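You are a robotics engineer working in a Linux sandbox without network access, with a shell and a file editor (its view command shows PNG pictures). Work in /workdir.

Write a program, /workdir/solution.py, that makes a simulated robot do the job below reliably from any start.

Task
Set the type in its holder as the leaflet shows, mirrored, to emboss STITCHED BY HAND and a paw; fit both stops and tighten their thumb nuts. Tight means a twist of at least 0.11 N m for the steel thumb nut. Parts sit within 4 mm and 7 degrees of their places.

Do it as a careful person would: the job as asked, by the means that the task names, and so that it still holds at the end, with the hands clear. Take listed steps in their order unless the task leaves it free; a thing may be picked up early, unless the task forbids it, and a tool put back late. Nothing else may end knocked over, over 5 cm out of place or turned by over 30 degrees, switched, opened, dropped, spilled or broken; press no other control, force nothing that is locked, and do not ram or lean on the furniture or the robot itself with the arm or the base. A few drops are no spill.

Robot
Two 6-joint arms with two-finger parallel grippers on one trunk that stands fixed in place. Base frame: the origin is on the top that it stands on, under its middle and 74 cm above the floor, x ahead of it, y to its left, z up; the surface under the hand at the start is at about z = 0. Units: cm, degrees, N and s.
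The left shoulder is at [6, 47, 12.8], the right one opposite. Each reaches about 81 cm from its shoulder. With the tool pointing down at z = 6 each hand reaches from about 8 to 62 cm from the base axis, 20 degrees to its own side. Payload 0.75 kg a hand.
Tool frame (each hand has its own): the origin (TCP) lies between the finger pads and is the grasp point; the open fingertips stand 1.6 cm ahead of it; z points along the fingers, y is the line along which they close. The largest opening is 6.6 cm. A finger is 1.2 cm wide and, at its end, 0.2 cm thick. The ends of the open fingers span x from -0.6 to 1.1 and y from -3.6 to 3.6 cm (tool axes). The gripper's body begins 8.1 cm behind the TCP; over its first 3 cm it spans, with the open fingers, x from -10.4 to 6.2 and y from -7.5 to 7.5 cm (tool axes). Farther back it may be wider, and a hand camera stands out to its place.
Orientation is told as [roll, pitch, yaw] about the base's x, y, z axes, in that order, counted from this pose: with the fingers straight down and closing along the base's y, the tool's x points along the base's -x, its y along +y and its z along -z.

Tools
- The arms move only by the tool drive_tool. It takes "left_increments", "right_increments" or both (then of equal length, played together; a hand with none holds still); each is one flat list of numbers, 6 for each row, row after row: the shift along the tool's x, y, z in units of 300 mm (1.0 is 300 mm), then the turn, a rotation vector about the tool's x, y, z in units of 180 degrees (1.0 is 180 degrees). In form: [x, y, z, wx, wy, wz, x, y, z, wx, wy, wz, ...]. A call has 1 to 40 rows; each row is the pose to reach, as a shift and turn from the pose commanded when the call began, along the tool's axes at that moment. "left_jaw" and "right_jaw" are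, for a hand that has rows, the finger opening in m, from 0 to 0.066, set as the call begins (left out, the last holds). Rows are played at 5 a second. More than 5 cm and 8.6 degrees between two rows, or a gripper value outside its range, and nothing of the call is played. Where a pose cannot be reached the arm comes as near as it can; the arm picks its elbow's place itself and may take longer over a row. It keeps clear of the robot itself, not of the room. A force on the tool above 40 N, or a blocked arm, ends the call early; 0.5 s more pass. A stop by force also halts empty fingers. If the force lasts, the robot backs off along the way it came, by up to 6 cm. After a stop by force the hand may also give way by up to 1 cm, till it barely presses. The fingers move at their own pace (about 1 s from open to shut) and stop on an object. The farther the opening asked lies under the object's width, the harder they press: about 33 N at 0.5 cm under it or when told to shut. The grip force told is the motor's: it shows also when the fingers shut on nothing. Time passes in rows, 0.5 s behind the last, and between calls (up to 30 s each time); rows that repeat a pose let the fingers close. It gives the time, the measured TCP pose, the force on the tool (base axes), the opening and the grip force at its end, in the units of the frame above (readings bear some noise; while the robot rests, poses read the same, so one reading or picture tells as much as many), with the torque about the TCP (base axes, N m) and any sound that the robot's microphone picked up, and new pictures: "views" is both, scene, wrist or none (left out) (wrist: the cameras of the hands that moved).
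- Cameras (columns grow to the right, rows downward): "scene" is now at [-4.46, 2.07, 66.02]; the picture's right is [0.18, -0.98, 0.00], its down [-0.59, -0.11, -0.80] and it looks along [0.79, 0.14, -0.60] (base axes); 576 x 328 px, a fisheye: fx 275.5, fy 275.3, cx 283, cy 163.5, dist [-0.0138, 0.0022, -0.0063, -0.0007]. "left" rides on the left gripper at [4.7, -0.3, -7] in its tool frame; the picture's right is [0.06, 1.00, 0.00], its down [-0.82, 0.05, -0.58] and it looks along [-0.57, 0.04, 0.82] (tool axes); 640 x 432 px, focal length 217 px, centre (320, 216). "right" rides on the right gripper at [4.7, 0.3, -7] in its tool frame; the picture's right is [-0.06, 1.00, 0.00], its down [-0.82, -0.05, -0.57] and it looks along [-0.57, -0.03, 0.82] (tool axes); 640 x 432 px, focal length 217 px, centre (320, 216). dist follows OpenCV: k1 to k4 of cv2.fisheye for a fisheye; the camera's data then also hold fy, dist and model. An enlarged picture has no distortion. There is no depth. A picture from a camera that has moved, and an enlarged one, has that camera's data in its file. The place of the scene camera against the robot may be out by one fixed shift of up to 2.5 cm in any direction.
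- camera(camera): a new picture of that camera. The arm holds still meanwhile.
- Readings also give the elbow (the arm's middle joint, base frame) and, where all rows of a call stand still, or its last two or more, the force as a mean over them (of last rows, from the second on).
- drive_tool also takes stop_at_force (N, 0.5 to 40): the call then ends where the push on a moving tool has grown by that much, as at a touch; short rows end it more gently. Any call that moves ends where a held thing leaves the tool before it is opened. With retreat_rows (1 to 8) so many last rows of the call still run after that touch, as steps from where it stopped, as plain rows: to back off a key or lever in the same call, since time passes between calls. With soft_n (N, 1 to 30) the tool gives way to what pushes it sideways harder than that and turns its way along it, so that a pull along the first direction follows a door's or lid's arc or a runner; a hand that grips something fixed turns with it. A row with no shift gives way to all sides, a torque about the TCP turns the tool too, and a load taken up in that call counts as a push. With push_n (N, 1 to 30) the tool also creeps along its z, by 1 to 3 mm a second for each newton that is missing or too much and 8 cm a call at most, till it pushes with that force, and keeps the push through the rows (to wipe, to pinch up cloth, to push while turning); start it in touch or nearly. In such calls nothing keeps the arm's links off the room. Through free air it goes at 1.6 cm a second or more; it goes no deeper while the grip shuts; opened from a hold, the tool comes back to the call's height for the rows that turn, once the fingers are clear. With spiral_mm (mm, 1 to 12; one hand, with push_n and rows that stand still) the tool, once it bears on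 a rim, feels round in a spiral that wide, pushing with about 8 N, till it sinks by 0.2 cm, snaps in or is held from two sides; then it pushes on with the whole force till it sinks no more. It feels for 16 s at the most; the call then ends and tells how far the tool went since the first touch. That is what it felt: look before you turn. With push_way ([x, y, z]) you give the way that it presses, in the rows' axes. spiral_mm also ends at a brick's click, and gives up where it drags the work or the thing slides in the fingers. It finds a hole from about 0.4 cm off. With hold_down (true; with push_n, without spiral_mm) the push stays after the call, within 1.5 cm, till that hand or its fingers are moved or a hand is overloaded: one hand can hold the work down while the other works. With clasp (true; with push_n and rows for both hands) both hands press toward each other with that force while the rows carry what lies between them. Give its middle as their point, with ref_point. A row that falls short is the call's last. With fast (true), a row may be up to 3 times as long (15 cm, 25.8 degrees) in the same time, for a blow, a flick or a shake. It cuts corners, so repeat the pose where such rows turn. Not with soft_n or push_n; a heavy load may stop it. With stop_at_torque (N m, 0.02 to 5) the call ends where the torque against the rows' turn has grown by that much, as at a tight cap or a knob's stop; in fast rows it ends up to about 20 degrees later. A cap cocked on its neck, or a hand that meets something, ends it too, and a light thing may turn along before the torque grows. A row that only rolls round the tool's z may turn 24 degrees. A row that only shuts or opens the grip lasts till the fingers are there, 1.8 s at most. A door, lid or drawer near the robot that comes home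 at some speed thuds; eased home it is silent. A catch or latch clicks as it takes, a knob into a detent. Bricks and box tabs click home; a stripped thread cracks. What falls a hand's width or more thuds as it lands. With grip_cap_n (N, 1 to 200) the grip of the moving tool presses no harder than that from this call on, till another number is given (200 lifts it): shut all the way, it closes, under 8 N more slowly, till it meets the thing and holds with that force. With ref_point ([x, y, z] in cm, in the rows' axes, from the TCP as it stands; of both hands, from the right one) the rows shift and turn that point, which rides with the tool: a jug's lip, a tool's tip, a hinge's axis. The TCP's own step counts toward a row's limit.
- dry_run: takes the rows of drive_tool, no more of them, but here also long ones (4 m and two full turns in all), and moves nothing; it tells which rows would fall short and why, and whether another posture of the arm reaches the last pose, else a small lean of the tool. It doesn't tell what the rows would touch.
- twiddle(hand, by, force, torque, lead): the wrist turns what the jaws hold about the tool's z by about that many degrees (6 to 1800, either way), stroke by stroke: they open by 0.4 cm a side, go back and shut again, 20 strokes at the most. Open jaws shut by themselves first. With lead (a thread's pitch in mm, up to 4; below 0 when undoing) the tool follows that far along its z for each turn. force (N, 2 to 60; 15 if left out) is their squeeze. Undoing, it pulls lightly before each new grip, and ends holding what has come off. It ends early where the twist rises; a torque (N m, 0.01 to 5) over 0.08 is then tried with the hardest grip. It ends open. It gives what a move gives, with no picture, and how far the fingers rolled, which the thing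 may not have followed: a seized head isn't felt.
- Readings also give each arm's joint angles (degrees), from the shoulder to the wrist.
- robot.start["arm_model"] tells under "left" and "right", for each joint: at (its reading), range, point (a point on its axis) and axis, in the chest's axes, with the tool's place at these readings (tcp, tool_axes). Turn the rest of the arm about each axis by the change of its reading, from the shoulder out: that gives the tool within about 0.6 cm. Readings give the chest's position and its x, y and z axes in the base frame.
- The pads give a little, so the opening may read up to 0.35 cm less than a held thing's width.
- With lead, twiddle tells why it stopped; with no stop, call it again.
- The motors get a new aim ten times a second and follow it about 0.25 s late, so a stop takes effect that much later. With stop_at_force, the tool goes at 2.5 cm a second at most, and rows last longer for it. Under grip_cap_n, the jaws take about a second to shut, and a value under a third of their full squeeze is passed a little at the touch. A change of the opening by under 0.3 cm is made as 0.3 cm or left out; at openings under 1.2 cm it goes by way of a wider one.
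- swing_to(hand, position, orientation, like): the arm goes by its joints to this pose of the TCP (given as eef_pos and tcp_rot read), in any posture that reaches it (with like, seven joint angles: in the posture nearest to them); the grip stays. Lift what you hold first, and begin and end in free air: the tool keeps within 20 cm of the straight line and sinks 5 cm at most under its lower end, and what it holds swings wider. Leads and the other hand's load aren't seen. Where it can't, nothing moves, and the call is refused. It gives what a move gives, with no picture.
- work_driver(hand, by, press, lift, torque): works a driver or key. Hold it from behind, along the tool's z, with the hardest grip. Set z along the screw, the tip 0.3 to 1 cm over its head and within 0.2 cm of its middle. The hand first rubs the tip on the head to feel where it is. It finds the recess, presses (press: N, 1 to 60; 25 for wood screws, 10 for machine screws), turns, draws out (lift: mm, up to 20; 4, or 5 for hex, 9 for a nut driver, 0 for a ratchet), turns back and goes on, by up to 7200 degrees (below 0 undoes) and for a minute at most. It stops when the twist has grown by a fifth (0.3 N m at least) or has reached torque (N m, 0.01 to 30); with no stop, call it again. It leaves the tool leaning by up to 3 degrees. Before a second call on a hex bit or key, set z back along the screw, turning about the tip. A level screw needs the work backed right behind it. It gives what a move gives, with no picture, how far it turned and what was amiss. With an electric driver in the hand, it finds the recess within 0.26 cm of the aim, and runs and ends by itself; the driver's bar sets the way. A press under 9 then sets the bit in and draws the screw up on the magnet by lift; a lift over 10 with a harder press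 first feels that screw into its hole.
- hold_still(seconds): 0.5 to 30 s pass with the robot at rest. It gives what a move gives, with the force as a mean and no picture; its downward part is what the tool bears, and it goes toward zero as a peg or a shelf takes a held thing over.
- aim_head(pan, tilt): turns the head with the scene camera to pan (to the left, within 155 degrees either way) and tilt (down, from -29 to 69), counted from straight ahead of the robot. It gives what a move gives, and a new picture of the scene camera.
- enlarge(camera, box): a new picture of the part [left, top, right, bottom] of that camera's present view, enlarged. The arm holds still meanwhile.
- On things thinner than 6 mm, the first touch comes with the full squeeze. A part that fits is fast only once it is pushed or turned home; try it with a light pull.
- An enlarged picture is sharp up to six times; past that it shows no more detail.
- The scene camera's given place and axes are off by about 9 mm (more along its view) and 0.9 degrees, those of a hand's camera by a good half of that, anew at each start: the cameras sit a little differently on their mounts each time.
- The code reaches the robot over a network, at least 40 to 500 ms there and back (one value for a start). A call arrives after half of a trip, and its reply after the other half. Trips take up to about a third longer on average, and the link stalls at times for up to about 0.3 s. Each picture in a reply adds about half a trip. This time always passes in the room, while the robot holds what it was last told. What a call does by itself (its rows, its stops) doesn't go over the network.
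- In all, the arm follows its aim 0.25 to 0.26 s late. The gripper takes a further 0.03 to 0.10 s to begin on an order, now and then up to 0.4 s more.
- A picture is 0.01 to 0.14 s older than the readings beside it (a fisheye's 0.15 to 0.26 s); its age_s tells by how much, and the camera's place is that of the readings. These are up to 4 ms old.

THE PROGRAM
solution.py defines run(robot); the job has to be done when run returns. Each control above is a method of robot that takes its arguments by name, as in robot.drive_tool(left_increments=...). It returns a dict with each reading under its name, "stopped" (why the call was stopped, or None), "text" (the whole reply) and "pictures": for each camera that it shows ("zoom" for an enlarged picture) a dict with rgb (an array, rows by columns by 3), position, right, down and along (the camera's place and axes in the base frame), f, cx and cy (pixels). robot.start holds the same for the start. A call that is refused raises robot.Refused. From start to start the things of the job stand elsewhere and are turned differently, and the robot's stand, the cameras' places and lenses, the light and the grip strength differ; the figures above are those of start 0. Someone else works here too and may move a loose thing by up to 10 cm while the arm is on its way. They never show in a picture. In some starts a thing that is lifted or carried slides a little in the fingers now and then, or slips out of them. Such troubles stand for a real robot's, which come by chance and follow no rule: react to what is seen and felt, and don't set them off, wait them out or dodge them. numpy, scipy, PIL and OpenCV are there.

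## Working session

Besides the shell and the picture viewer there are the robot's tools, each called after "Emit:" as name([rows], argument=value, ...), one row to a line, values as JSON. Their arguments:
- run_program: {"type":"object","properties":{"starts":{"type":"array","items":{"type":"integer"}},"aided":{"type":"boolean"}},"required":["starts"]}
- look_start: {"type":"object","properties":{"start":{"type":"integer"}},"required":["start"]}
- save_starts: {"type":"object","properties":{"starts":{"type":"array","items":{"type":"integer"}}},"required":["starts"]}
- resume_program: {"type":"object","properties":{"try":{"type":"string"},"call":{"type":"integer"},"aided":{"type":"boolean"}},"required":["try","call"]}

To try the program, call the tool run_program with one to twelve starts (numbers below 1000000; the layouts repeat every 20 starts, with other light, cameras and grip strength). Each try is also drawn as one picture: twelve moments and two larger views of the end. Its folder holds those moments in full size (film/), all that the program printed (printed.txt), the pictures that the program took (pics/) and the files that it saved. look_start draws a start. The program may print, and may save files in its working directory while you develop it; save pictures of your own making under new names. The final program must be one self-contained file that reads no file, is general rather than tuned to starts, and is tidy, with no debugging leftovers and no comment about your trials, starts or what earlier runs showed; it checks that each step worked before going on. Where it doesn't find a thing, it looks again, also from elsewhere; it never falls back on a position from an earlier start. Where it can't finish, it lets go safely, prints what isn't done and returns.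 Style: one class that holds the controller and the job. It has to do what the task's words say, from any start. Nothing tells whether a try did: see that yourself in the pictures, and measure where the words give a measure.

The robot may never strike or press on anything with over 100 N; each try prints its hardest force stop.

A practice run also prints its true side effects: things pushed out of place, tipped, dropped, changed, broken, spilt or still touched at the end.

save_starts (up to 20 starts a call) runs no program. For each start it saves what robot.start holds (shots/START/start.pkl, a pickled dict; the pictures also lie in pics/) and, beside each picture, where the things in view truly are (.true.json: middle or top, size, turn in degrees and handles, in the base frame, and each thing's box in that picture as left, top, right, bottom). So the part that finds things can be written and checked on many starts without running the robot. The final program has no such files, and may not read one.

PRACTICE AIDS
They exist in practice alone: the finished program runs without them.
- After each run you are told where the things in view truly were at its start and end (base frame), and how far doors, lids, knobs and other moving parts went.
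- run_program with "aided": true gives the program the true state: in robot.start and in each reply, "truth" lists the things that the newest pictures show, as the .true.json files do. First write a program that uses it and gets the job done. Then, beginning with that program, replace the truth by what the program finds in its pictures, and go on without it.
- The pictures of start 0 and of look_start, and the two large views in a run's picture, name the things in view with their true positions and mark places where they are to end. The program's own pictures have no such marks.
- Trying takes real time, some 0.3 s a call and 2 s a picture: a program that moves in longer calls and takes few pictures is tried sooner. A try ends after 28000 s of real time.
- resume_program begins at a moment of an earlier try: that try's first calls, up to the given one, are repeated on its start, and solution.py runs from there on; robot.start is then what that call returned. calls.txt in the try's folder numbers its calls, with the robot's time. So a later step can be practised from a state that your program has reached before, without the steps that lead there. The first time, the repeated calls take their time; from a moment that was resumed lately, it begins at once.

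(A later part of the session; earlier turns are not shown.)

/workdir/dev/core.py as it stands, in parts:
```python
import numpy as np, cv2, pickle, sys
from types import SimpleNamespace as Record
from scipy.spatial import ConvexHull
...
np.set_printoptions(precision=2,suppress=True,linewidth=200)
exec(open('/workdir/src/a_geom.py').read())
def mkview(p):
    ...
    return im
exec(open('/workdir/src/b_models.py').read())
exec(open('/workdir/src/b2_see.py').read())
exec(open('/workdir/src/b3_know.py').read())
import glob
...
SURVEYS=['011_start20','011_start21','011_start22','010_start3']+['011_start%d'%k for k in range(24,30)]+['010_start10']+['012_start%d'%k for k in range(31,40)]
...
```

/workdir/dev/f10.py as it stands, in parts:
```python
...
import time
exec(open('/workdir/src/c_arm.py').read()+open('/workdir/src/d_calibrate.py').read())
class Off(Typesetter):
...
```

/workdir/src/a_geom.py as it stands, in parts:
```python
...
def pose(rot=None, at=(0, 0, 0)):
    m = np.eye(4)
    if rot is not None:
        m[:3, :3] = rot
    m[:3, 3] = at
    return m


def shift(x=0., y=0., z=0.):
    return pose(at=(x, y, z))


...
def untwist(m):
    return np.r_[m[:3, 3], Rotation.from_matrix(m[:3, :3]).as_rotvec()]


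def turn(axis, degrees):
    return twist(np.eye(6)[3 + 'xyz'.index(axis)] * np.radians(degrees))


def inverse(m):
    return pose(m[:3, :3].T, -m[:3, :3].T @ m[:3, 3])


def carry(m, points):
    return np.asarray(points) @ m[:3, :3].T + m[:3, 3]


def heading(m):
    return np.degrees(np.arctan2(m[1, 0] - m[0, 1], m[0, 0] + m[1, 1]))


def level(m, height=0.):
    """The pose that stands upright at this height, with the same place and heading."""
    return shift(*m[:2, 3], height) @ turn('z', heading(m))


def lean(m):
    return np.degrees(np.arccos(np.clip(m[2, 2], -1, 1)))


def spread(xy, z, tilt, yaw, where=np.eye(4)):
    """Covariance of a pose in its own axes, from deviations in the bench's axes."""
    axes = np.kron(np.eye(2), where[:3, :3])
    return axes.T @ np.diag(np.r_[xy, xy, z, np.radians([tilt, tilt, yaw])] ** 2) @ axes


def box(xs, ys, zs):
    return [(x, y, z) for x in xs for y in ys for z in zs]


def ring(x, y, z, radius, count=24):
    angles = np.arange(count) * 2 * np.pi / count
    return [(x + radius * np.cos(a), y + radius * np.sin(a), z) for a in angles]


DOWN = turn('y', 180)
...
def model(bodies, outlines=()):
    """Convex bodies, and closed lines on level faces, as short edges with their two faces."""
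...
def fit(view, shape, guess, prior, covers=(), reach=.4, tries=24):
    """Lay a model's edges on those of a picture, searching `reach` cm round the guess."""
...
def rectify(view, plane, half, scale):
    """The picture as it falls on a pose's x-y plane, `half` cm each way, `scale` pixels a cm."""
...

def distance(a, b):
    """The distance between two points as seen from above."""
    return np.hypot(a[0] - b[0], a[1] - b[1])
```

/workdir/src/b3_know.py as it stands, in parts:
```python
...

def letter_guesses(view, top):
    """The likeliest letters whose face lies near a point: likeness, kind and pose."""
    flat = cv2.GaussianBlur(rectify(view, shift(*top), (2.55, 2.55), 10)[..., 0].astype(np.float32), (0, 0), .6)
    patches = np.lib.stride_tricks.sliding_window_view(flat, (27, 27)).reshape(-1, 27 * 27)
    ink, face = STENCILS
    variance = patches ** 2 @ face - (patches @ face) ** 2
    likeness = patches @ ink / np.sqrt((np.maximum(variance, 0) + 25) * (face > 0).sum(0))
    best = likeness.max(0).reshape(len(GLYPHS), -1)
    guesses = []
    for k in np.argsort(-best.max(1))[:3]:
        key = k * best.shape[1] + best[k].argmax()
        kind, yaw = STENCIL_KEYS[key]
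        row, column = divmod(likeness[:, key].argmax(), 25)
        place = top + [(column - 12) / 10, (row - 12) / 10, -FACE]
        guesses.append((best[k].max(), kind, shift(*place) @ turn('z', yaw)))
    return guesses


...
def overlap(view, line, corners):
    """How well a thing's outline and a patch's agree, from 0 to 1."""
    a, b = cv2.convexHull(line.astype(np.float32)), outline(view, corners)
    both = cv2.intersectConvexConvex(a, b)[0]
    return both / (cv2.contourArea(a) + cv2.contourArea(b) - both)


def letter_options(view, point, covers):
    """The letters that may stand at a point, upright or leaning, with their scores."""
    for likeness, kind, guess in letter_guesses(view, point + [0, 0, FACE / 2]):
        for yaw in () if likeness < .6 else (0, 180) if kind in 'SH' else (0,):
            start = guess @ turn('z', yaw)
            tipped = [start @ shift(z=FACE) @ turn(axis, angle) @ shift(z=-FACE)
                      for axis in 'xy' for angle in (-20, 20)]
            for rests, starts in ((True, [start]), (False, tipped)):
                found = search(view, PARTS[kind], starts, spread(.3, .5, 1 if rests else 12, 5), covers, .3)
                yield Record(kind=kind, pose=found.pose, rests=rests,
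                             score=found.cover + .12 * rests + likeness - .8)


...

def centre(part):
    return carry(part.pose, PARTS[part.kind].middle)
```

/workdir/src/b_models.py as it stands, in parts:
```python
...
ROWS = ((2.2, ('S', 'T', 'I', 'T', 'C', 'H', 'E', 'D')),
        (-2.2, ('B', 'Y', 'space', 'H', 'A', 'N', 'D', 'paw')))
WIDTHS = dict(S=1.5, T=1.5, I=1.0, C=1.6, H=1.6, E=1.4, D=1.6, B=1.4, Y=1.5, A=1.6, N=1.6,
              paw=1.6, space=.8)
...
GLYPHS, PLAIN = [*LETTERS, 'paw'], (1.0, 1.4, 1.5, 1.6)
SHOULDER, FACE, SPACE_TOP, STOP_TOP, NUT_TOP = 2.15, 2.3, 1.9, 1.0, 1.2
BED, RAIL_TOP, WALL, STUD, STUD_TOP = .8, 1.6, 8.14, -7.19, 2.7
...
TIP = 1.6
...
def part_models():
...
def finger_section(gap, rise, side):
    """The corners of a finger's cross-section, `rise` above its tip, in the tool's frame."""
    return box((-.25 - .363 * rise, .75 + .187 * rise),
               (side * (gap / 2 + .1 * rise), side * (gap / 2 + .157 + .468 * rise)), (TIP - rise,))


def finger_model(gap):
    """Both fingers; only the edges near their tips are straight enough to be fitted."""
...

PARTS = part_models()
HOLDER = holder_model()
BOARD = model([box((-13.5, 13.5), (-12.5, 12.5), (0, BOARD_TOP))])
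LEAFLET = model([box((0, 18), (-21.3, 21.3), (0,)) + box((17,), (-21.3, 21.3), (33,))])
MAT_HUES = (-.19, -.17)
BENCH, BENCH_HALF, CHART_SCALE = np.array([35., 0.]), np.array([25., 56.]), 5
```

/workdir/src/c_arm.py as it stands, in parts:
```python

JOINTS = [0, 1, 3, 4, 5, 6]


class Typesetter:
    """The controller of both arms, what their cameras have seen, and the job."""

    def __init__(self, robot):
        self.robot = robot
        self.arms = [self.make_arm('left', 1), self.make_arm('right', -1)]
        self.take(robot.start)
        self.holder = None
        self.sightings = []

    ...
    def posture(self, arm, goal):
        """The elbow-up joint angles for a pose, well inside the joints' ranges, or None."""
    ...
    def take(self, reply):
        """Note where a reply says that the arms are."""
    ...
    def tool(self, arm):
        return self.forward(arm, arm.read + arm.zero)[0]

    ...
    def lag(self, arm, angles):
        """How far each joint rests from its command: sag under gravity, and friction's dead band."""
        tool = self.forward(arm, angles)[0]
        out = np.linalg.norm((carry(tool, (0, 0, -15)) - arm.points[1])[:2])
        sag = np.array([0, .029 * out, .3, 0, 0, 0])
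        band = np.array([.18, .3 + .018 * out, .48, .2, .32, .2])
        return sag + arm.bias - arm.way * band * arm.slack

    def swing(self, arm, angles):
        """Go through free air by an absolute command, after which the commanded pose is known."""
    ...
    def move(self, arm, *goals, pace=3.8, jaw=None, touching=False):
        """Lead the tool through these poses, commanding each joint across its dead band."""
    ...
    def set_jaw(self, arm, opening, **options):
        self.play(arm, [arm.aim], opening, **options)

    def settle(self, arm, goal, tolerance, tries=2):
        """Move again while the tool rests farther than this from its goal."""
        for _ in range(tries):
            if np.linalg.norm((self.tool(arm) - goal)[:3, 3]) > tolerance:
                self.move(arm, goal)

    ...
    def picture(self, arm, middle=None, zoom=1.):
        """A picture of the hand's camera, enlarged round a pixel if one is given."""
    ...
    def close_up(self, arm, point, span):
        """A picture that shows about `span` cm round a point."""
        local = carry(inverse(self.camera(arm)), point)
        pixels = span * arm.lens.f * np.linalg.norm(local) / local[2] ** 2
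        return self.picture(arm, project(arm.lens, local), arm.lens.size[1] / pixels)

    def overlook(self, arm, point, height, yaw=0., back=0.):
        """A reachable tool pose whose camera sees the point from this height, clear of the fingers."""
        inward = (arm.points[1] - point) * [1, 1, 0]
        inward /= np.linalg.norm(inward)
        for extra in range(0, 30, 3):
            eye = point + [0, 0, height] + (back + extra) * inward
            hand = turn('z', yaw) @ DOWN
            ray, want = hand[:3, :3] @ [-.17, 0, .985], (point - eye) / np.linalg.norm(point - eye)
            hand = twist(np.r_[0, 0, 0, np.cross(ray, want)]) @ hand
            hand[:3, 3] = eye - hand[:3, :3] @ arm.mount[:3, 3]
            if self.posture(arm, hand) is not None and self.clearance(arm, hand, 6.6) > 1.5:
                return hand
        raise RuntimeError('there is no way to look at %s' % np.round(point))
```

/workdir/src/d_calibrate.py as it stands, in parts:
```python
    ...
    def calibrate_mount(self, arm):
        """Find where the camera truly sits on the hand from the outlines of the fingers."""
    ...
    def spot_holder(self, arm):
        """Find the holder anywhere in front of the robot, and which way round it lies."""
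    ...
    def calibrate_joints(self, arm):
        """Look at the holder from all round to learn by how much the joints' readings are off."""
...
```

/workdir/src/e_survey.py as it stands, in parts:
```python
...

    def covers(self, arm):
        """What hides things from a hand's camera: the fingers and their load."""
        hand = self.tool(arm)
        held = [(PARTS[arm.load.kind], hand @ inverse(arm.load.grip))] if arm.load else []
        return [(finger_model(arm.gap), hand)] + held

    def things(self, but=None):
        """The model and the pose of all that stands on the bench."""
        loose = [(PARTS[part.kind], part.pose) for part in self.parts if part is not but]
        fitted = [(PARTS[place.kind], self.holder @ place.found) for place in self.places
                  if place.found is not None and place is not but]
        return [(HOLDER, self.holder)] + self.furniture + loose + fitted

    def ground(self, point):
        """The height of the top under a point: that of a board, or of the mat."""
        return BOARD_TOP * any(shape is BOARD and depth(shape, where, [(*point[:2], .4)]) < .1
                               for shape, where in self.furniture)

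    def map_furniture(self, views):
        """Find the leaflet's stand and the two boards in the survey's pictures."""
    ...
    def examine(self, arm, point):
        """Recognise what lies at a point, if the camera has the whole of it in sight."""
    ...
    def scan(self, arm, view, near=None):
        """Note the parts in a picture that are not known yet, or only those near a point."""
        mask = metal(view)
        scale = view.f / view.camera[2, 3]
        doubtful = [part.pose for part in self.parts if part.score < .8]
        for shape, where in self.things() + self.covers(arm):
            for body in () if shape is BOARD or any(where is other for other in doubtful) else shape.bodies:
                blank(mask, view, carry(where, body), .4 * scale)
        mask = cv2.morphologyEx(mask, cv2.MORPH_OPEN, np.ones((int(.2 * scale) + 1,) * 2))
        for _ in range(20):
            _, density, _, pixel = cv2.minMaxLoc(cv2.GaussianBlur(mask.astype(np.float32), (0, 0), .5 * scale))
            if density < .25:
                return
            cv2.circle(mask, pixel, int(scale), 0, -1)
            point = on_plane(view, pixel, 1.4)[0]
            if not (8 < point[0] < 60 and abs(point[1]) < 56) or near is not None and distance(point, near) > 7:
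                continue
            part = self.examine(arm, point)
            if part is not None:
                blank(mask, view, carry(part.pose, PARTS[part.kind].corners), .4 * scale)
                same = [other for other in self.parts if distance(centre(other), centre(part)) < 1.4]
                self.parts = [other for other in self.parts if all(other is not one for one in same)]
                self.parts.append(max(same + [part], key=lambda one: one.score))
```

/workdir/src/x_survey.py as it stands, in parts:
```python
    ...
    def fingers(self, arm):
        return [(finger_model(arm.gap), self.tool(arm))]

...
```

View /workdir/tmp/a.png

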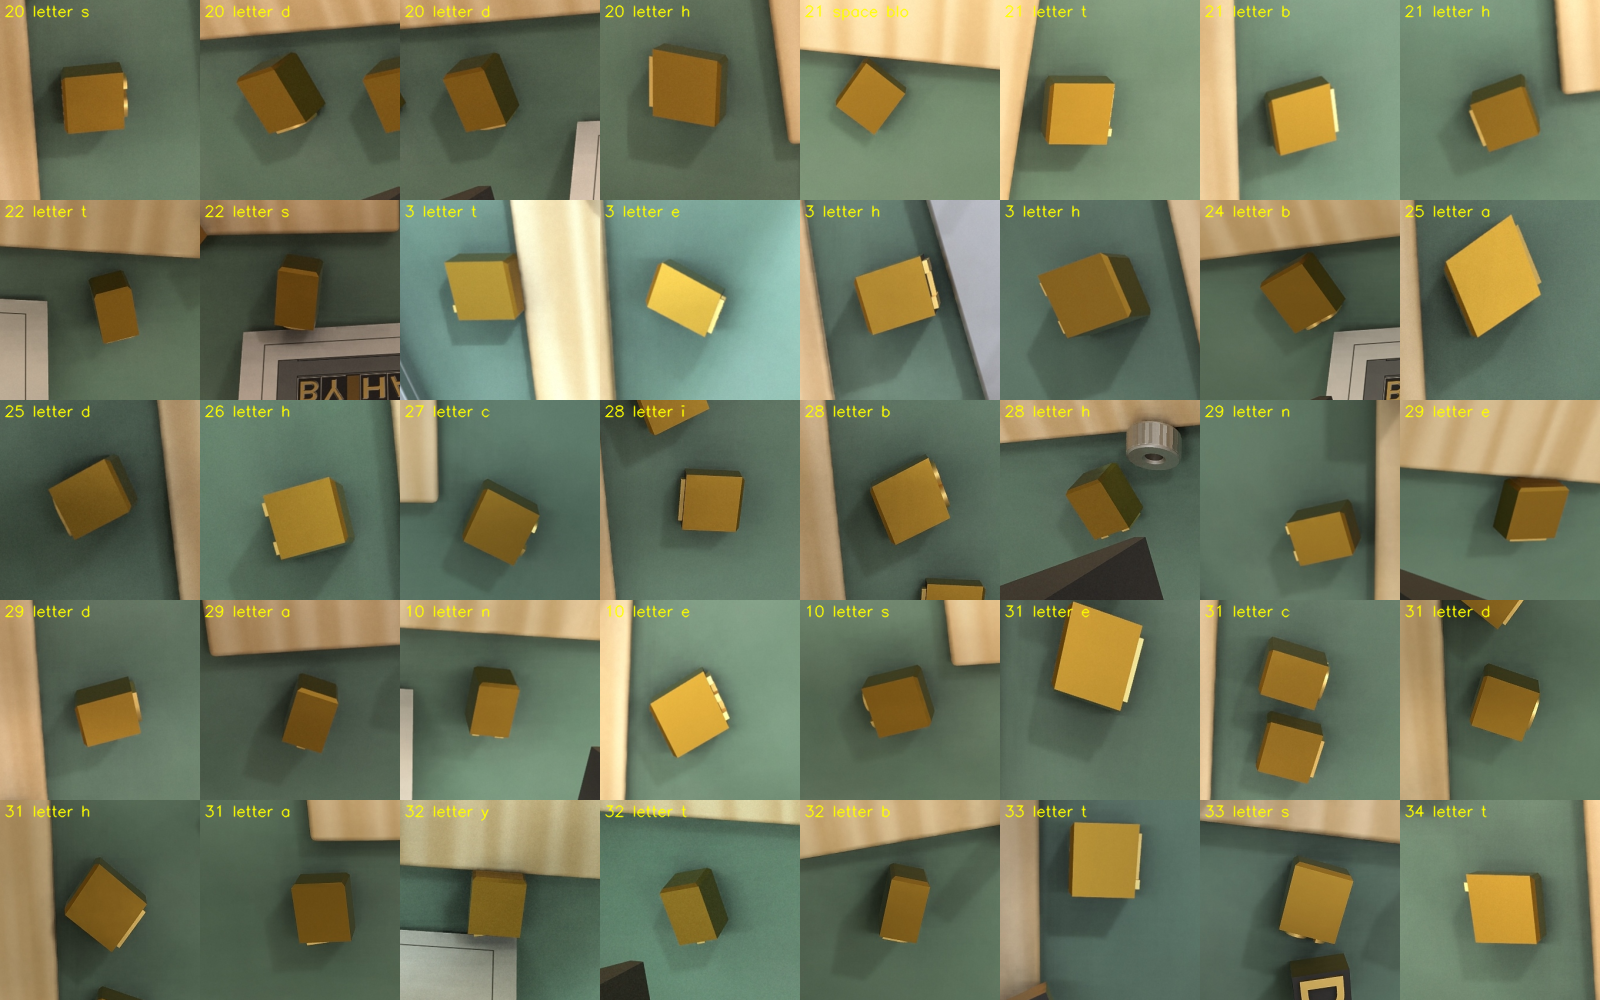

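```bash
cd /workdir; python - <<'E'
import re
def sub(f,a,b):
    s=open(f).read(); assert a in s,(f,a); open(f,'w').write(s.replace(a,b,1))
sub('src/_head.py','from types import','from functools import lru_cache\nfrom itertools import product\nfrom types import')
sub('src/a_geom.py','''def distance(a, b):''','''def separation(a, where_a, b, where_b):
    """How far two models are apart at least; below zero they may overlap."""
    def beyond(corners, planes):
        return (corners @ planes[:, :3].T + planes[:, 3]).min(0).max()

    into = inverse(where_b) @ where_a
    mine = [(carry(into, body), planes) for body, planes in zip(a.bodies, a.hulls)]
    theirs = [(carry(inverse(into), body), planes) for body, planes in zip(b.bodies, b.hulls)]
    return min(max(beyond(one[0], other[1]), beyond(other[0], one[1])) for one, other in product(mine, theirs))


def distance(a, b):''')
sub('src/b_models.py','''PARTS = part_models()''','''@lru_cache
def gripper_model(gap):
    """The fingers, and with a margin round them their rail, the camera and its counterpart."""
    return model([finger_section(gap, 0, side) + finger_section(gap, 7, side) for side in (-1, 1)]
                 + [box((-3.5, 3.5), (-8.2, 8.2), (-7.4, -20)), box((0, 6.5), (-3, 3), (-6.6, -12)),
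                    box((-10.8, 0), (-3.2, 3.2), (-9.6, -14))])


PARTS = part_models()''')
sub('src/b_models.py','''MAT_HUES =''','''TRUNK = model([ring(0, 0, 0, 6, 12) + ring(0, 0, 60, 6, 12)]
              + [box((-8, 14), (y - 9, y + 9), (0, 20)) for y in (-47, 47)])
MAT_HUES =''')
sub('src/b3_know.py','''def letter_guesses(view, top):
    """The likeliest letters whose face lies near a point: likeness, kind and pose."""
    flat = cv2.GaussianBlur(rectify(view, shift(*top), (2.55, 2.55), 10)[..., 0].astype(np.float32), (0, 0), .6)''','''def letter_guesses(view, plane):
    """The likeliest letters whose face lies near a pose: likeness, kind and pose."""
    flat = cv2.GaussianBlur(rectify(view, plane, (2.55, 2.55), 10)[..., 0].astype(np.float32), (0, 0), .6)''')
sub('src/b3_know.py','''        place = top + [(column - 12) / 10, (row - 12) / 10, -FACE]
        guesses.append((best[k].max(), kind, shift(*place) @ turn('z', yaw)))''','''        place = shift((column - 12) / 10, (row - 12) / 10, -FACE)
        guesses.append((best[k].max(), kind, plane @ place @ turn('z', yaw)))''')
sub('src/b3_know.py','letter_guesses(view, point + [0, 0, FACE / 2])','letter_guesses(view, shift(*point) @ shift(z=FACE / 2))')
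sub('src/b3_know.py','''def centre(part):''','''def read_side(view, guess, covers):
    """The letter on a lying piece of type that is taken to be in this pose; None if it shows none."""
    options = []
    for likeness, kind, start in letter_guesses(view, guess @ shift(z=FACE)):
        if likeness > .5:
            found = fit(view, PARTS[kind], start, spread(.3, .3, 4, 6, start), covers, .4)
            options.append(Record(kind=kind, pose=found.pose, rests=True, score=found.cover + likeness - .6))
    view.options = options
    return max((option for option in options if option.score > .7), key=lambda option: option.score, default=None)


def spun(kind, axis, angle):
    """A turn of a part about its middle."""
    middle = shift(*PARTS[kind].middle)
    return middle @ turn(axis, angle) @ inverse(middle)


def centre(part):''')
E
cat > src/b4_hold.py <<'E'


# ---------------------------------------------------------------- ways to hold a part

def layout():
    """The places in the holder, in the order in which the leaflet fills them."""
    places = []
    for y, row in ROWS:
        ends = WALL - np.cumsum([WIDTHS[kind] for kind in row])
        places += [(kind, shift(end + WIDTHS[kind] / 2, y, BED)) for kind, end in zip(row, ends)]
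    places += [(kind, shift(STUD, y, z)) for kind, z in (('stop', BED), ('nut', BED + STOP_TOP)) for y, _ in ROWS]
    return [Record(kind=kind, pose=where, found=None) for kind, where in places]


def twins(kind):
    """The turns that leave an upright part as it was."""
    step = 30 if kind == 'nut' else 180 if kind in ('I', 'N', 'space') else 360
    return [turn('z', yaw) for yaw in range(0, 360, step)]


def setting_grips(kind):
    """Poses of the hand on a part that leave the fingers room at the part's place."""
    if kind == 'nut':
        return [twin @ shift(z=.35 + TIP) @ DOWN for twin in twins(kind)]
    if kind == 'stop':
        return [shift(1.2, 0, .35 + TIP) @ turn('z', yaw) @ shift(.25) @ DOWN for yaw in (0, 180)]
    edges = ((180, 1.1), (0, .8))[:1 if kind == 'space' else 2]
    return [shift(WIDTHS[kind] / 2 - edge, 0, 1.15 + TIP) @ turn('z', yaw) @ DOWN for yaw, edge in edges]


def other_grips(part):
    """Poses of the hand on a part that close across its sides, the most upright hand first."""
    axes = [turn('z', yaw)[:3, 0] for yaw in range(0, 360, 30 if part.kind == 'nut' else 90)]
    down, grips = -part.pose[2, :3], []
    for tilt, sunk in product((0, 15, -15, 30, -30, 43, -43, 47, -47), (.25, 0, -.25)):
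        for axis in axes + [np.array([0, 0, 1]), np.array([0, 0, -1])]:
            if abs(axis @ down) < .6:
                across = np.cross(axis, down) / np.linalg.norm(np.cross(axis, down))
                grips.append(pose(np.c_[across, axis, np.cross(across, axis)], PARTS[part.kind].middle)
                             @ turn('y', tilt) @ shift(-.25, 0, sunk - TIP))
    return grips


def girth(kind, grip):
    """The width of a part between the fingers."""
    return np.ptp(PARTS[kind].corners @ grip[:3, 1])


def disorder(kind, where):
    """How many quarter turns a part is from standing upright."""
    quarters = round(lean(where) / 90)
    return quarters % 2 if kind in ('stop', 'nut') else quarters


def resting_poses(kind):
    """The ways in which a part can rest on a top at its origin, the upright ones first."""
    poses = []
    for axis, angle in (('x', 0), ('x', 90), ('x', -90), ('y', 90), ('y', -90), ('x', 180)):
        corners = carry(turn(axis, angle), PARTS[kind].corners)
        poses.append(shift(*-corners.mean(0)[:2], -corners[:, 2].min()) @ turn(axis, angle))
    return sorted(poses, key=lambda where: disorder(kind, where))
E
cat > src/f_plan.py <<'E'

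    # ------------------------------------------------------------ planning

    def clearance(self, hand, gap, but=None):
        """How far the gripper stays from the bench and from what stands on it."""
        gripper = gripper_model(round(gap, 1))
        near = [(shape, where) for shape, where in self.things(but)
                if len(shape.start) > 150 or distance(where[:, 3], hand[:, 3]) < 22]
        return min(carry(hand, gripper.corners)[:, 2].min(),
                   *(separation(gripper, hand, shape, where) for shape, where in near))

    def reaches(self, arm, hand):
        """Whether an arm can come down to a pose from the height at which it travels."""
        return all(self.posture(arm, where) is not None for where in (raised(hand), hand))

    def pick_up(self, arm, part, where, grip):
        """How an arm would take a part with this grip, and the room that it has; None if it cannot."""
        hand, width = where @ grip, girth(part.kind, grip)
        if hand[2, 2] > -.6 or not self.reaches(arm, hand):
            return None
        room, opening = max((min(self.clearance(hand, width + 2 * play, part), play * .6), width + 2 * play)
                            for play in (.6, .35))
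        if room < .12:
            return None
        return Record(arm=arm, pose=where, grip=grip, opening=opening, room=room, goal=None)

    def plan_setting(self, part, place):
        """The best way to take a part straight to its place, or None."""
        if part.kind != place.kind or lean(part.pose) > 35:
            return None
        options = []
        for arm, (rank, grip) in product(self.arms, enumerate(setting_grips(part.kind))):
            goal = self.holder @ place.pose @ grip
            if self.reaches(arm, goal) and self.clearance(goal, girth(part.kind, grip) + .4, part) > .1:
                for twin in twins(part.kind):
                    plan = self.pick_up(arm, part, part.pose @ twin, grip)
                    if plan:
                        roll = abs(self.posture(arm, goal)[5]) + abs(self.posture(arm, plan.pose @ grip)[5])
                        away = distance(goal[:, 3], arm.points[1]) + distance(plan.pose[:, 3], arm.points[1])
                        options.append((plan.room - roll / 4000 - away / 500 - .05 * rank, plan))
                if options and part.kind == 'nut':
                    break
        return max(options, key=lambda option: option[0])[1] if options else None

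    def free_spots(self, part):
        """Points on the mat and the boards with room round them, the roomiest first."""
        taken = np.vstack([centre(other) for other in self.parts if other is not part]
                          + [carry(self.holder, box(np.linspace(-9, 9, 7), (-4, 0, 4), (0,)))])
        spots = []
        for x, y in product(range(14, 42, 2), range(-34, 35, 2)):
            heights = {self.ground(point) for point in ring(x, y, 0, 3.5, 6)}
            room = np.linalg.norm(taken[:, :2] - (x, y), axis=1).min()
            if len(heights) == 1 and room > 4.5:
                spots.append((min(room, 11) - distance((x, y), centre(part)) / 30, (x, y, heights.pop())))
        return [point for _, point in sorted(spots, reverse=True)]

    def put_down(self, arm, part, grip, rest, spots, useful=lambda where: True):
        """A pose at one of the spots in which an arm can set down a part so held, or None."""
        hand, gap = rest @ grip, girth(part.kind, grip) + 1.2
        if hand[2, 2] > -.6 or abs(hand[2, 1]) > .3 or carry(hand, gripper_model(2.).corners)[:, 2].min() < .1:
            return None
        for spot in [spot for spot in spots if distance(spot, arm.points[1]) < 55][:4]:
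            goals = [shift(*spot) @ turn('z', yaw) @ rest for yaw in range(0, 360, 30)]
            for goal in sorted(goals, key=lambda goal: (goal @ grip)[0, 0]):
                if self.reaches(arm, goal @ grip) and self.clearance(goal @ grip, gap, part) > .1 and useful(goal):
                    return goal
        return None

    def plan_shift(self, part, place, spots, rests, useful=lambda where: True):
        """A way to set a part down elsewhere in one of these resting poses, or None."""
        arms = sorted(self.arms, key=lambda arm: distance(arm.points[1], centre(part)))
        for least in (.3, .12):
            for grip, arm in product(other_grips(part), arms):
                fitting = [rest for rest in rests if (rest @ grip)[2, 2] < -.6]
                plan = fitting and self.pick_up(arm, part, part.pose, grip)
                for rest in fitting if plan and plan.room >= least else ():
                    plan.goal = self.put_down(arm, part, grip, rest, spots, useful)
                    if plan.goal is not None:
                        return plan
        return None

    def plan(self, part, place):
        """The next step for a part: to its place, or upright, or to where one of these can be done."""
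        def settable(where):
            return self.supposing(part, where, lambda: self.plan_setting(part, place))

        def turnable(where):
            return self.supposing(part, where, lambda: self.plan_shift(part, place, spots, better))

        plan = self.plan_setting(part, place)
        if plan:
            return plan
        spots, now = self.free_spots(part), disorder(part.kind, part.pose)
        better = [rest for rest in resting_poses(part.kind) if disorder(part.kind, rest) < now]
        alike = [rest for rest in resting_poses(part.kind) if disorder(part.kind, rest) == now]
        shared = [spot for spot in spots if all(distance(spot, arm.points[1]) < 55 for arm in self.arms)]
        if now == 0:
            plan = (self.plan_shift(part, place, shared, alike, settable)
                    or self.plan_shift(part, place, spots, alike))
        else:
            plan = (self.plan_shift(part, place, spots, better)
                    or self.plan_shift(part, place, spots, alike, turnable))
        if plan is None:
            raise RuntimeError('the fingers cannot get at the %s' % part.kind)
        return plan

    @staticmethod
    def supposing(part, where, question):
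        """The answer to a question if a part were in another pose."""
        actual, part.pose = part.pose, where
        answer = question()
        part.pose = actual
        return answer
E
cat > src/g_handle.py <<'E'

    # ------------------------------------------------------------ handling

    def park(self, arm):
        goal = shift(26, 38 * arm.side, 22) @ DOWN
        if distance(self.tool(arm)[:, 3], goal[:, 3]) > 3:
            self.travel(arm, goal)

    def travel(self, arm, goal, jaw=None):
        """Go to a pose at a safe height, turning clear of the leaflet, the trunk and the other arm."""
        if arm is not self.busy:
            self.park(self.busy)
            self.busy = arm
        high = [raised(self.tool(arm)), raised(goal)]
        inner = [shift(np.clip(end[0, 3], 19, 41) - end[0, 3]) @ end for end in high]
        if np.linalg.norm(untwist(inverse(high[0]) @ high[1])[3:]) < .3:
            inner = []
        path = [self.tool(arm)]
        for step in [high[0], *inner, high[1]]:
            if self.posture(arm, step) is not None and all(abs(step - end).max() > .2 for end in (path[-1], goal)):
                path.append(step)
        self.move(arm, *path[1:], goal, jaw=jaw)

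    def inspect(self, part):
        """Look at a part and its neighbours from near by; return it as it is now, or None if it has gone."""
        point = centre(part)
        arm = min(self.arms, key=lambda arm: distance(arm.points[1], point))
        self.travel(arm, self.overlook(arm, point, 15, back=2), 6.6)
        self.forget(part)
        seen = self.examine(arm, point)
        if seen is not None:
            self.note(seen)
        self.scan(arm, self.close_up(arm, point, 22), point)
        if seen is not None and seen.kind in PLAIN:
            if part.kind in GLYPHS:
                turns = [seen.pose @ spun(seen.kind, 'x', angle) for angle in range(0, 360, 90)]
                seen.pose = max(turns, key=lambda where: where[:3, 2] @ part.pose[:3, 2])
            self.find_face(arm, seen)
        return seen

    def find_face(self, arm, part):
        """Look at a lying piece of type from its sides until its letter shows."""
        turns = [part.pose @ spun(part.kind, 'x', angle) for angle in (0, 180, 90, 270)]
        unseen = []
        for where in sorted((where for where in turns if lean(where) > 35), key=lambda where: lean(where) > 125):
            yaw = np.degrees(np.arctan2(-where[1, 2], -where[0, 2]))
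            hands = [shift(*centre(part)[:2], CRUISE) @ turn('z', yaw + aside) @ shift(-8) @ DOWN
                     for aside in (0, 20, -20)]
            hands = [hand for hand in hands if self.reaches(arm, hand) and self.clearance(hand, 6.6) > 1]
            if lean(where) > 125 or not hands:
                unseen.append(where)
                continue
            self.travel(arm, hands[0])
            letter = read_side(self.close_up(arm, centre(part), 6), where, self.covers(arm, part))
            if letter is not None:
                part.kind, part.pose, part.score = letter.kind, letter.pose, letter.score
                return
        part.pose = unseen[0] if unseen else part.pose

    def fetch(self, part, plan):
        """Take a part, aiming anew from just above it, and see how it sits in the fingers."""
        arm = plan.arm
        self.travel(arm, shift(z=3.2) @ plan.pose @ plan.grip, max(plan.opening, 4.2))
        found = fit(self.close_up(arm, centre(part), 6), PARTS[part.kind], plan.pose,
                    spread(.3, .2, 1 if part.rests else 4, 4, plan.pose), self.covers(arm, part), .6, 60)
        if found.cover < .4:
            raise RuntimeError('the %s is not where it was' % part.kind)
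        hand = (level(found.pose, found.pose[2, 3]) if lean(plan.pose) < 4 else found.pose) @ plan.grip
        self.move(arm, shift(z=2.4) @ hand, jaw=plan.opening)
        self.move(arm, hand, pace=1.2)
        self.settle(arm, hand, .15, 1)
        self.set_jaw(arm, 0, grip_cap_n=200)
        width = girth(part.kind, plan.grip)
        if not width - .55 < arm.gap < width + .3:
            raise RuntimeError('the fingers did not close on the %s' % part.kind)
        self.forget(part)
        arm.load = Record(kind=part.kind, grip=plan.grip)
        self.move(arm, raised(hand), pace=2.5)
        self.see_load(arm)

    def see_load(self, arm):
        """Measure how the load sits in the fingers."""
        hand, load = self.tool(arm), arm.load
        shape, guess = PARTS[load.kind], hand @ inverse(load.grip)
        view = self.close_up(arm, carry(guess, shape.middle), np.ptp(shape.corners, axis=0).max() + 2)
        lever = np.kron(np.eye(2), load.grip[:3, :3])
        lever[:3, 3:] = np.cross(carry(load.grip, (.25, 0, TIP)), load.grip[:3, :3].T).T
        for doubt in (1, 3):
            prior = lever @ np.diag([.2 * doubt, .05, .2 * doubt, .02, .06 * doubt, .01]) ** 2 @ lever.T
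            found = fit(view, shape, guess, prior, self.covers(arm)[:1], .35 * doubt, 40 * doubt)
            if found.cover > .5:
                load.grip = inverse(found.pose) @ hand
                return
        raise RuntimeError('the %s is not to be seen in the fingers' % load.kind)

    def see_holder(self, arm):
        """Measure where the holder is for this arm in its present posture."""
        covers = self.covers(arm) + [(shape, where) for shape, where in self.things() if len(shape.start) < 150]
        view = self.picture(arm)
        found = fit(view, HOLDER, level(self.holder), spread(.25, .25, .8, 1), covers, .5, 60)
        if found.cover < .4:
            raise RuntimeError('the holder is not where it was')
        self.holder = found.pose

    def let_go(self, arm):
        """Open the fingers a little and rise; return the pose in which the load was left."""
        hand = self.tool(arm)
        load, arm.load = arm.load, None
        self.set_jaw(arm, girth(load.kind, load.grip) + .8)
        self.move(arm, raised(hand), pace=2)
        return hand @ inverse(load.grip)

    def set_aside(self, arm, goal):
        """Set the load down on the bench."""
        kind = arm.load.kind
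        self.travel(arm, shift(z=2.5) @ goal @ arm.load.grip)
        self.see_load(arm)
        self.move(arm, shift(z=.8) @ goal @ arm.load.grip, pace=1.5)
        self.move(arm, goal @ arm.load.grip, pace=.5, touching=True)
        self.note(Record(kind=kind, pose=self.let_go(arm), rests=True, score=1.))

    def line_up(self, arm, place, aside, heights):
        """Bring the load over its place in steps, measuring it and the holder before each."""
        def goal(height):
            return self.holder @ place.pose @ shift(aside, 0, height) @ arm.load.grip

        self.travel(arm, goal(heights[0]))
        for height in heights[1:]:
            self.see_load(arm)
            self.see_holder(arm)
            self.move(arm, goal(height), pace=1.2)
        self.see_load(arm)
        self.see_holder(arm)
        self.settle(arm, goal(heights[-1]), .1)

    def set_type(self, arm, place):
        """Lower a piece of type into its channel and slide it up to its neighbour."""
        self.line_up(arm, place, -.35, (3.2, 1.15))
        home = self.holder @ place.pose
        self.move(arm, home @ shift(-.35, 0, .05) @ arm.load.grip, pace=.5, touching=True)
        self.move(arm, home @ shift(.08, 0, .05) @ arm.load.grip, pace=.2, touching=True)
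        return self.let_go(arm)

    def set_stop(self, arm, place):
        """Thread a stop on its stud."""
        self.line_up(arm, place, -.04, (3.2, 2.2))
        home = self.holder @ place.pose
        self.move(arm, home @ shift(-.04, 0, 1.4) @ arm.load.grip, pace=.3, touching=True)
        self.see_load(arm)
        self.move(arm, home @ shift(0, 0, .05) @ arm.load.grip, pace=.4, touching=True)
        return self.let_go(arm)

    def set_nut(self, arm, place):
        """Start a nut on its stud and turn it until it is tight."""
        self.line_up(arm, place, 0, (2.6, 1.25))
        self.move(arm, self.holder @ place.pose @ shift(0, 0, .7) @ arm.load.grip, pace=.25, touching=True)
        self.see_load(arm)
        arm.load, arm.in_step = None, False
        for _ in range(4):
            reply = self.take(self.robot.twiddle(hand=arm.name, by=1800, lead=1., torque=.2))
            print(reply['text'])
            if reply['stopped']:
                break
        self.regain(arm)
        return self.holder @ place.pose

    def regain(self, arm):
        """Rise from wherever a call has left the hand, and command it absolutely again."""
        arm.aim, arm.bias = arm.read - self.lag(arm, arm.read + arm.zero), np.zeros(6)
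        self.move(arm, raised(self.tool(arm)), pace=2, touching=True)
        self.swing(arm, arm.read + arm.zero - self.lag(arm, arm.read + arm.zero))

    def check(self, arm, place, guess):
        """See whether the part that was just let go sits in its place."""
        guess = inverse(self.holder) @ guess
        place.found = guess
        self.see_holder(arm)
        guess, shape = self.holder @ guess, PARTS[place.kind]
        found = fit(self.close_up(arm, carry(guess, shape.middle), 7), shape, guess, spread(.2, .15, 2, 2),
                    self.covers(arm, place), .4, 40)
        place.found = inverse(self.holder) @ found.pose
        return found
E
cat > src/h_job.py <<'E'

    # ------------------------------------------------------------ the job

    def prepare(self):
        """Calibrate both arms, and find the holder, the furniture and the parts."""
        for arm in self.arms:
            self.swing(arm, self.posture(arm, shift(26, 38 * arm.side, 22) @ DOWN))
        for arm in self.arms:
            self.travel(arm, shift(12, 20 * arm.side, 13) @ DOWN)
            self.calibrate_mount(arm)
            self.travel(arm, shift(32, 4 * arm.side, 20) @ turn('y', -8) @ DOWN, 6.6)
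            self.map_furniture([self.picture(arm)])
            self.spot_holder(arm)
            self.calibrate_joints(arm)
        self.map_furniture([self.picture(arm, (320, 0), 2.3) for arm in self.stations(STATIONS)])
        self.survey(STATIONS)

    def stations(self, points):
        """Take each arm in turn to these points on its side of the bench."""
        for arm in sorted(self.arms, key=lambda arm: arm is not self.busy):
            for x, y in points:
                self.travel(arm, shift(x, y * arm.side, 23) @ DOWN, 6.6)
                yield arm

    def survey(self, points):
        for arm in self.stations(points):
            self.scan(arm, self.picture(arm, (320, 0), 2.3))

    def advance(self, place):
        """Do the next thing that brings the right part nearer to a place."""
        fitting = [part for part in self.parts if part.kind == place.kind]
        unread = [part for part in self.parts if part.kind in PLAIN and place.kind not in ('stop', 'nut')]
        if not fitting + unread:
            self.survey(STATIONS)
            raise RuntimeError('the %s was not in sight' % place.kind)
        part = self.inspect(max(fitting or unread, key=lambda part: part.score - lean(part.pose) / 90))
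        if part is None or part.kind != place.kind and lean(part.pose) < 45:
            return
        plan = self.plan(part, place)
        self.fetch(part, plan)
        if plan.goal is not None:
            self.set_aside(plan.arm, plan.goal)
        else:
            action = {'stop': self.set_stop, 'nut': self.set_nut}.get(place.kind, self.set_type)
            self.check(plan.arm, place, action(plan.arm, place))

    def recover(self):
        arm = self.busy
        if arm.load is None:
            arm.jaw = min(max(arm.gap + .8, arm.jaw), 6.6)
        self.regain(arm)
        if arm.load:
            raise RuntimeError('still loaded')

    def run(self):
        self.prepare()
        setbacks = 0
        for place in self.places:
            while place.found is None and setbacks < 6:
                try:
                    self.advance(place)
                except RuntimeError as setback:
                    print('Setback:', setback)
                    setbacks += 1
                    self.recover()
        self.park(self.busy)
E
python - <<'E'
def sub(f,a,b):
    s=open(f).read(); assert a in s,(f,a); open(f,'w').write(s.replace(a,b,1))
import os; os.chdir('/workdir')
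sub('src/c_arm.py','JOINTS = [0, 1, 3, 4, 5, 6]\n','''JOINTS = [0, 1, 3, 4, 5, 6]
CRUISE = 7.5
STATIONS = ((30.5, 38), (43, 38), (42, 16), (30.5, 16))


def raised(hand):
    """A pose of the hand lifted to where a load passes over all the parts."""
    return shift(z=max(CRUISE - hand[2, 3], 0)) @ hand
''')
sub('src/c_arm.py','''        self.holder = None
        self.sightings = []''','''        self.busy = self.arms[0]
        self.holder, self.places = None, layout()
        self.sightings, self.furniture, self.parts = [], [], []''')
sub('src/c_arm.py','self.clearance(arm, hand, 6.6) > 1.5','self.clearance(hand, 6.6) > 1')
s=open('src/e_survey.py').read()
a=s.index('    def covers'); b=s.index('    def things')
s=s[:a]+'''    def covers(self, arm, target=None):
        """What hides things from a hand's camera: the fingers, their load, and a target's neighbours."""
        hand = self.tool(arm)
        covers = [(finger_model(arm.gap), hand)]
        if arm.load:
            covers.append((PARTS[arm.load.kind], hand @ inverse(arm.load.grip)))
        if target is not None:
            covers += [(shape, where) for shape, where in self.things(target)
                       if shape not in (BOARD, TRUNK) and distance(where[:, 3], hand[:, 3]) < 20]
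        return covers

'''.replace('shape not in (BOARD, TRUNK)','shape is not BOARD and shape is not TRUNK')+s[b:]
s=s.replace("return [(HOLDER, self.holder)] + self.furniture","return [(TRUNK, np.eye(4)), (HOLDER, self.holder)] + self.furniture")
s=s.replace("if shape is BOARD or any(","if shape is BOARD or shape is TRUNK or any(")
a=s.index('                same = [other')
s=s[:a]+'''                rivals = [other for other in self.parts if distance(centre(other), centre(part)) < 1.4]
                self.note(max(rivals + [part], key=lambda one: one.score))

    def note(self, part):
        """Keep a part in mind, instead of whatever was thought to lie there."""
        self.parts = [other for other in self.parts if distance(centre(other), centre(part)) >= 1.4] + [part]

    def forget(self, part):
        self.parts = [other for other in self.parts if other is not part]
'''
open('src/e_survey.py','w').write(s)
E
python - <<'E'
import os; os.chdir('/workdir/dev')
exec(open('core.py').read())
exec(open('/workdir/src/_head.py').read()) if 0 else None
E
sed -i 's/^from types import SimpleNamespace as Record/from types import SimpleNamespace as Record\nfrom functools import lru_cache\nfrom itertools import product/' dev/core.py
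cd dev; python -c "
from core import *
print({k:len(v.start) for k,v in PARTS.items()},[len(m.start) for m in (HOLDER,BOARD,LEAFLET,TRUNK)])
for r in SURVEYS:
    D=load(r); h=D['holder']; print(r[9:],h[:2,3],round(heading(h)),carry(h,[(STUD,2.2,0),(STUD,-2.2,0)])[:,:2].ravel())
"
```

```text
{'S': 85, 'T': 57, 'I': 50, 'C': 75, 'H': 60, 'E': 62, 'D': 69, 'B': 75, 'Y': 57, 'A': 59, 'N': 62, 'paw': 106, 1.0: 44, 1.4: 46, 1.5: 46, 1.6: 46, 'space': 40, 'stop': 102, 'nut': 144} [772, 268, 386, 1604]
20 [30.01 -1.02] 100 [29.11 -8.48 33.45 -7.71]
21 [35.01  7.89] -177 [42.31  6.11 42.06 10.5 ]
22 [31.02  3.1 ] 8 [23.58  4.23 24.23 -0.13]
3 [36.53 -7.77] 105 [ 36.28 -15.29  40.53 -14.14]
24 [32.41 -1.78] -90 [34.65  5.4  30.25  5.42]
25 [31.36 -0.04] 39 [24.41 -2.91 27.21 -6.3 ]
26 [31.72  0.82] -12 [25.17  4.5  24.23  0.2 ]
27 [37.95 -3.29] -90 [40.11  3.91 35.71  3.89]
28 [34.78  5.82] -4 [27.74  8.46 27.47  4.07]
29 [36.8  -0.85] -148 [44.07  1.06 41.76  4.8 ]
10 [37.55  3.06] 176 [44.58  0.39 44.87  4.78]
31 [33.52 -2.71] 35 [26.37 -5.04 28.9  -8.64]
32 [32.87 -1.99] -90 [35.1   5.19 30.7   5.21]
33 [30.7  -3.86] -139 [37.54 -0.75 34.63  2.55]
34 [32.73 -1.99] -91 [35.01  5.17 30.61  5.22]
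35 [33.63 -4.28] 176 [40.67 -6.91 40.94 -2.52]
36 [34.68 -5.3 ] 167 [41.19 -9.07 42.18 -4.78]
37 [35.73 -3.74] 36 [28.6  -6.13 31.16 -9.71]
38 [37.72 -0.6 ] 176 [44.75 -3.27 45.04  1.12]
39 [29.91  0.49] 9 [22.46  1.48 23.17 -2.86]Traceback (most recent call last):
  File "<stdin>", line 2, in <module>
  File "<string>", line 16, in <module>
  File "<string>", line 91, in <module>
NameError: name 'lru_cache' is not defined
```

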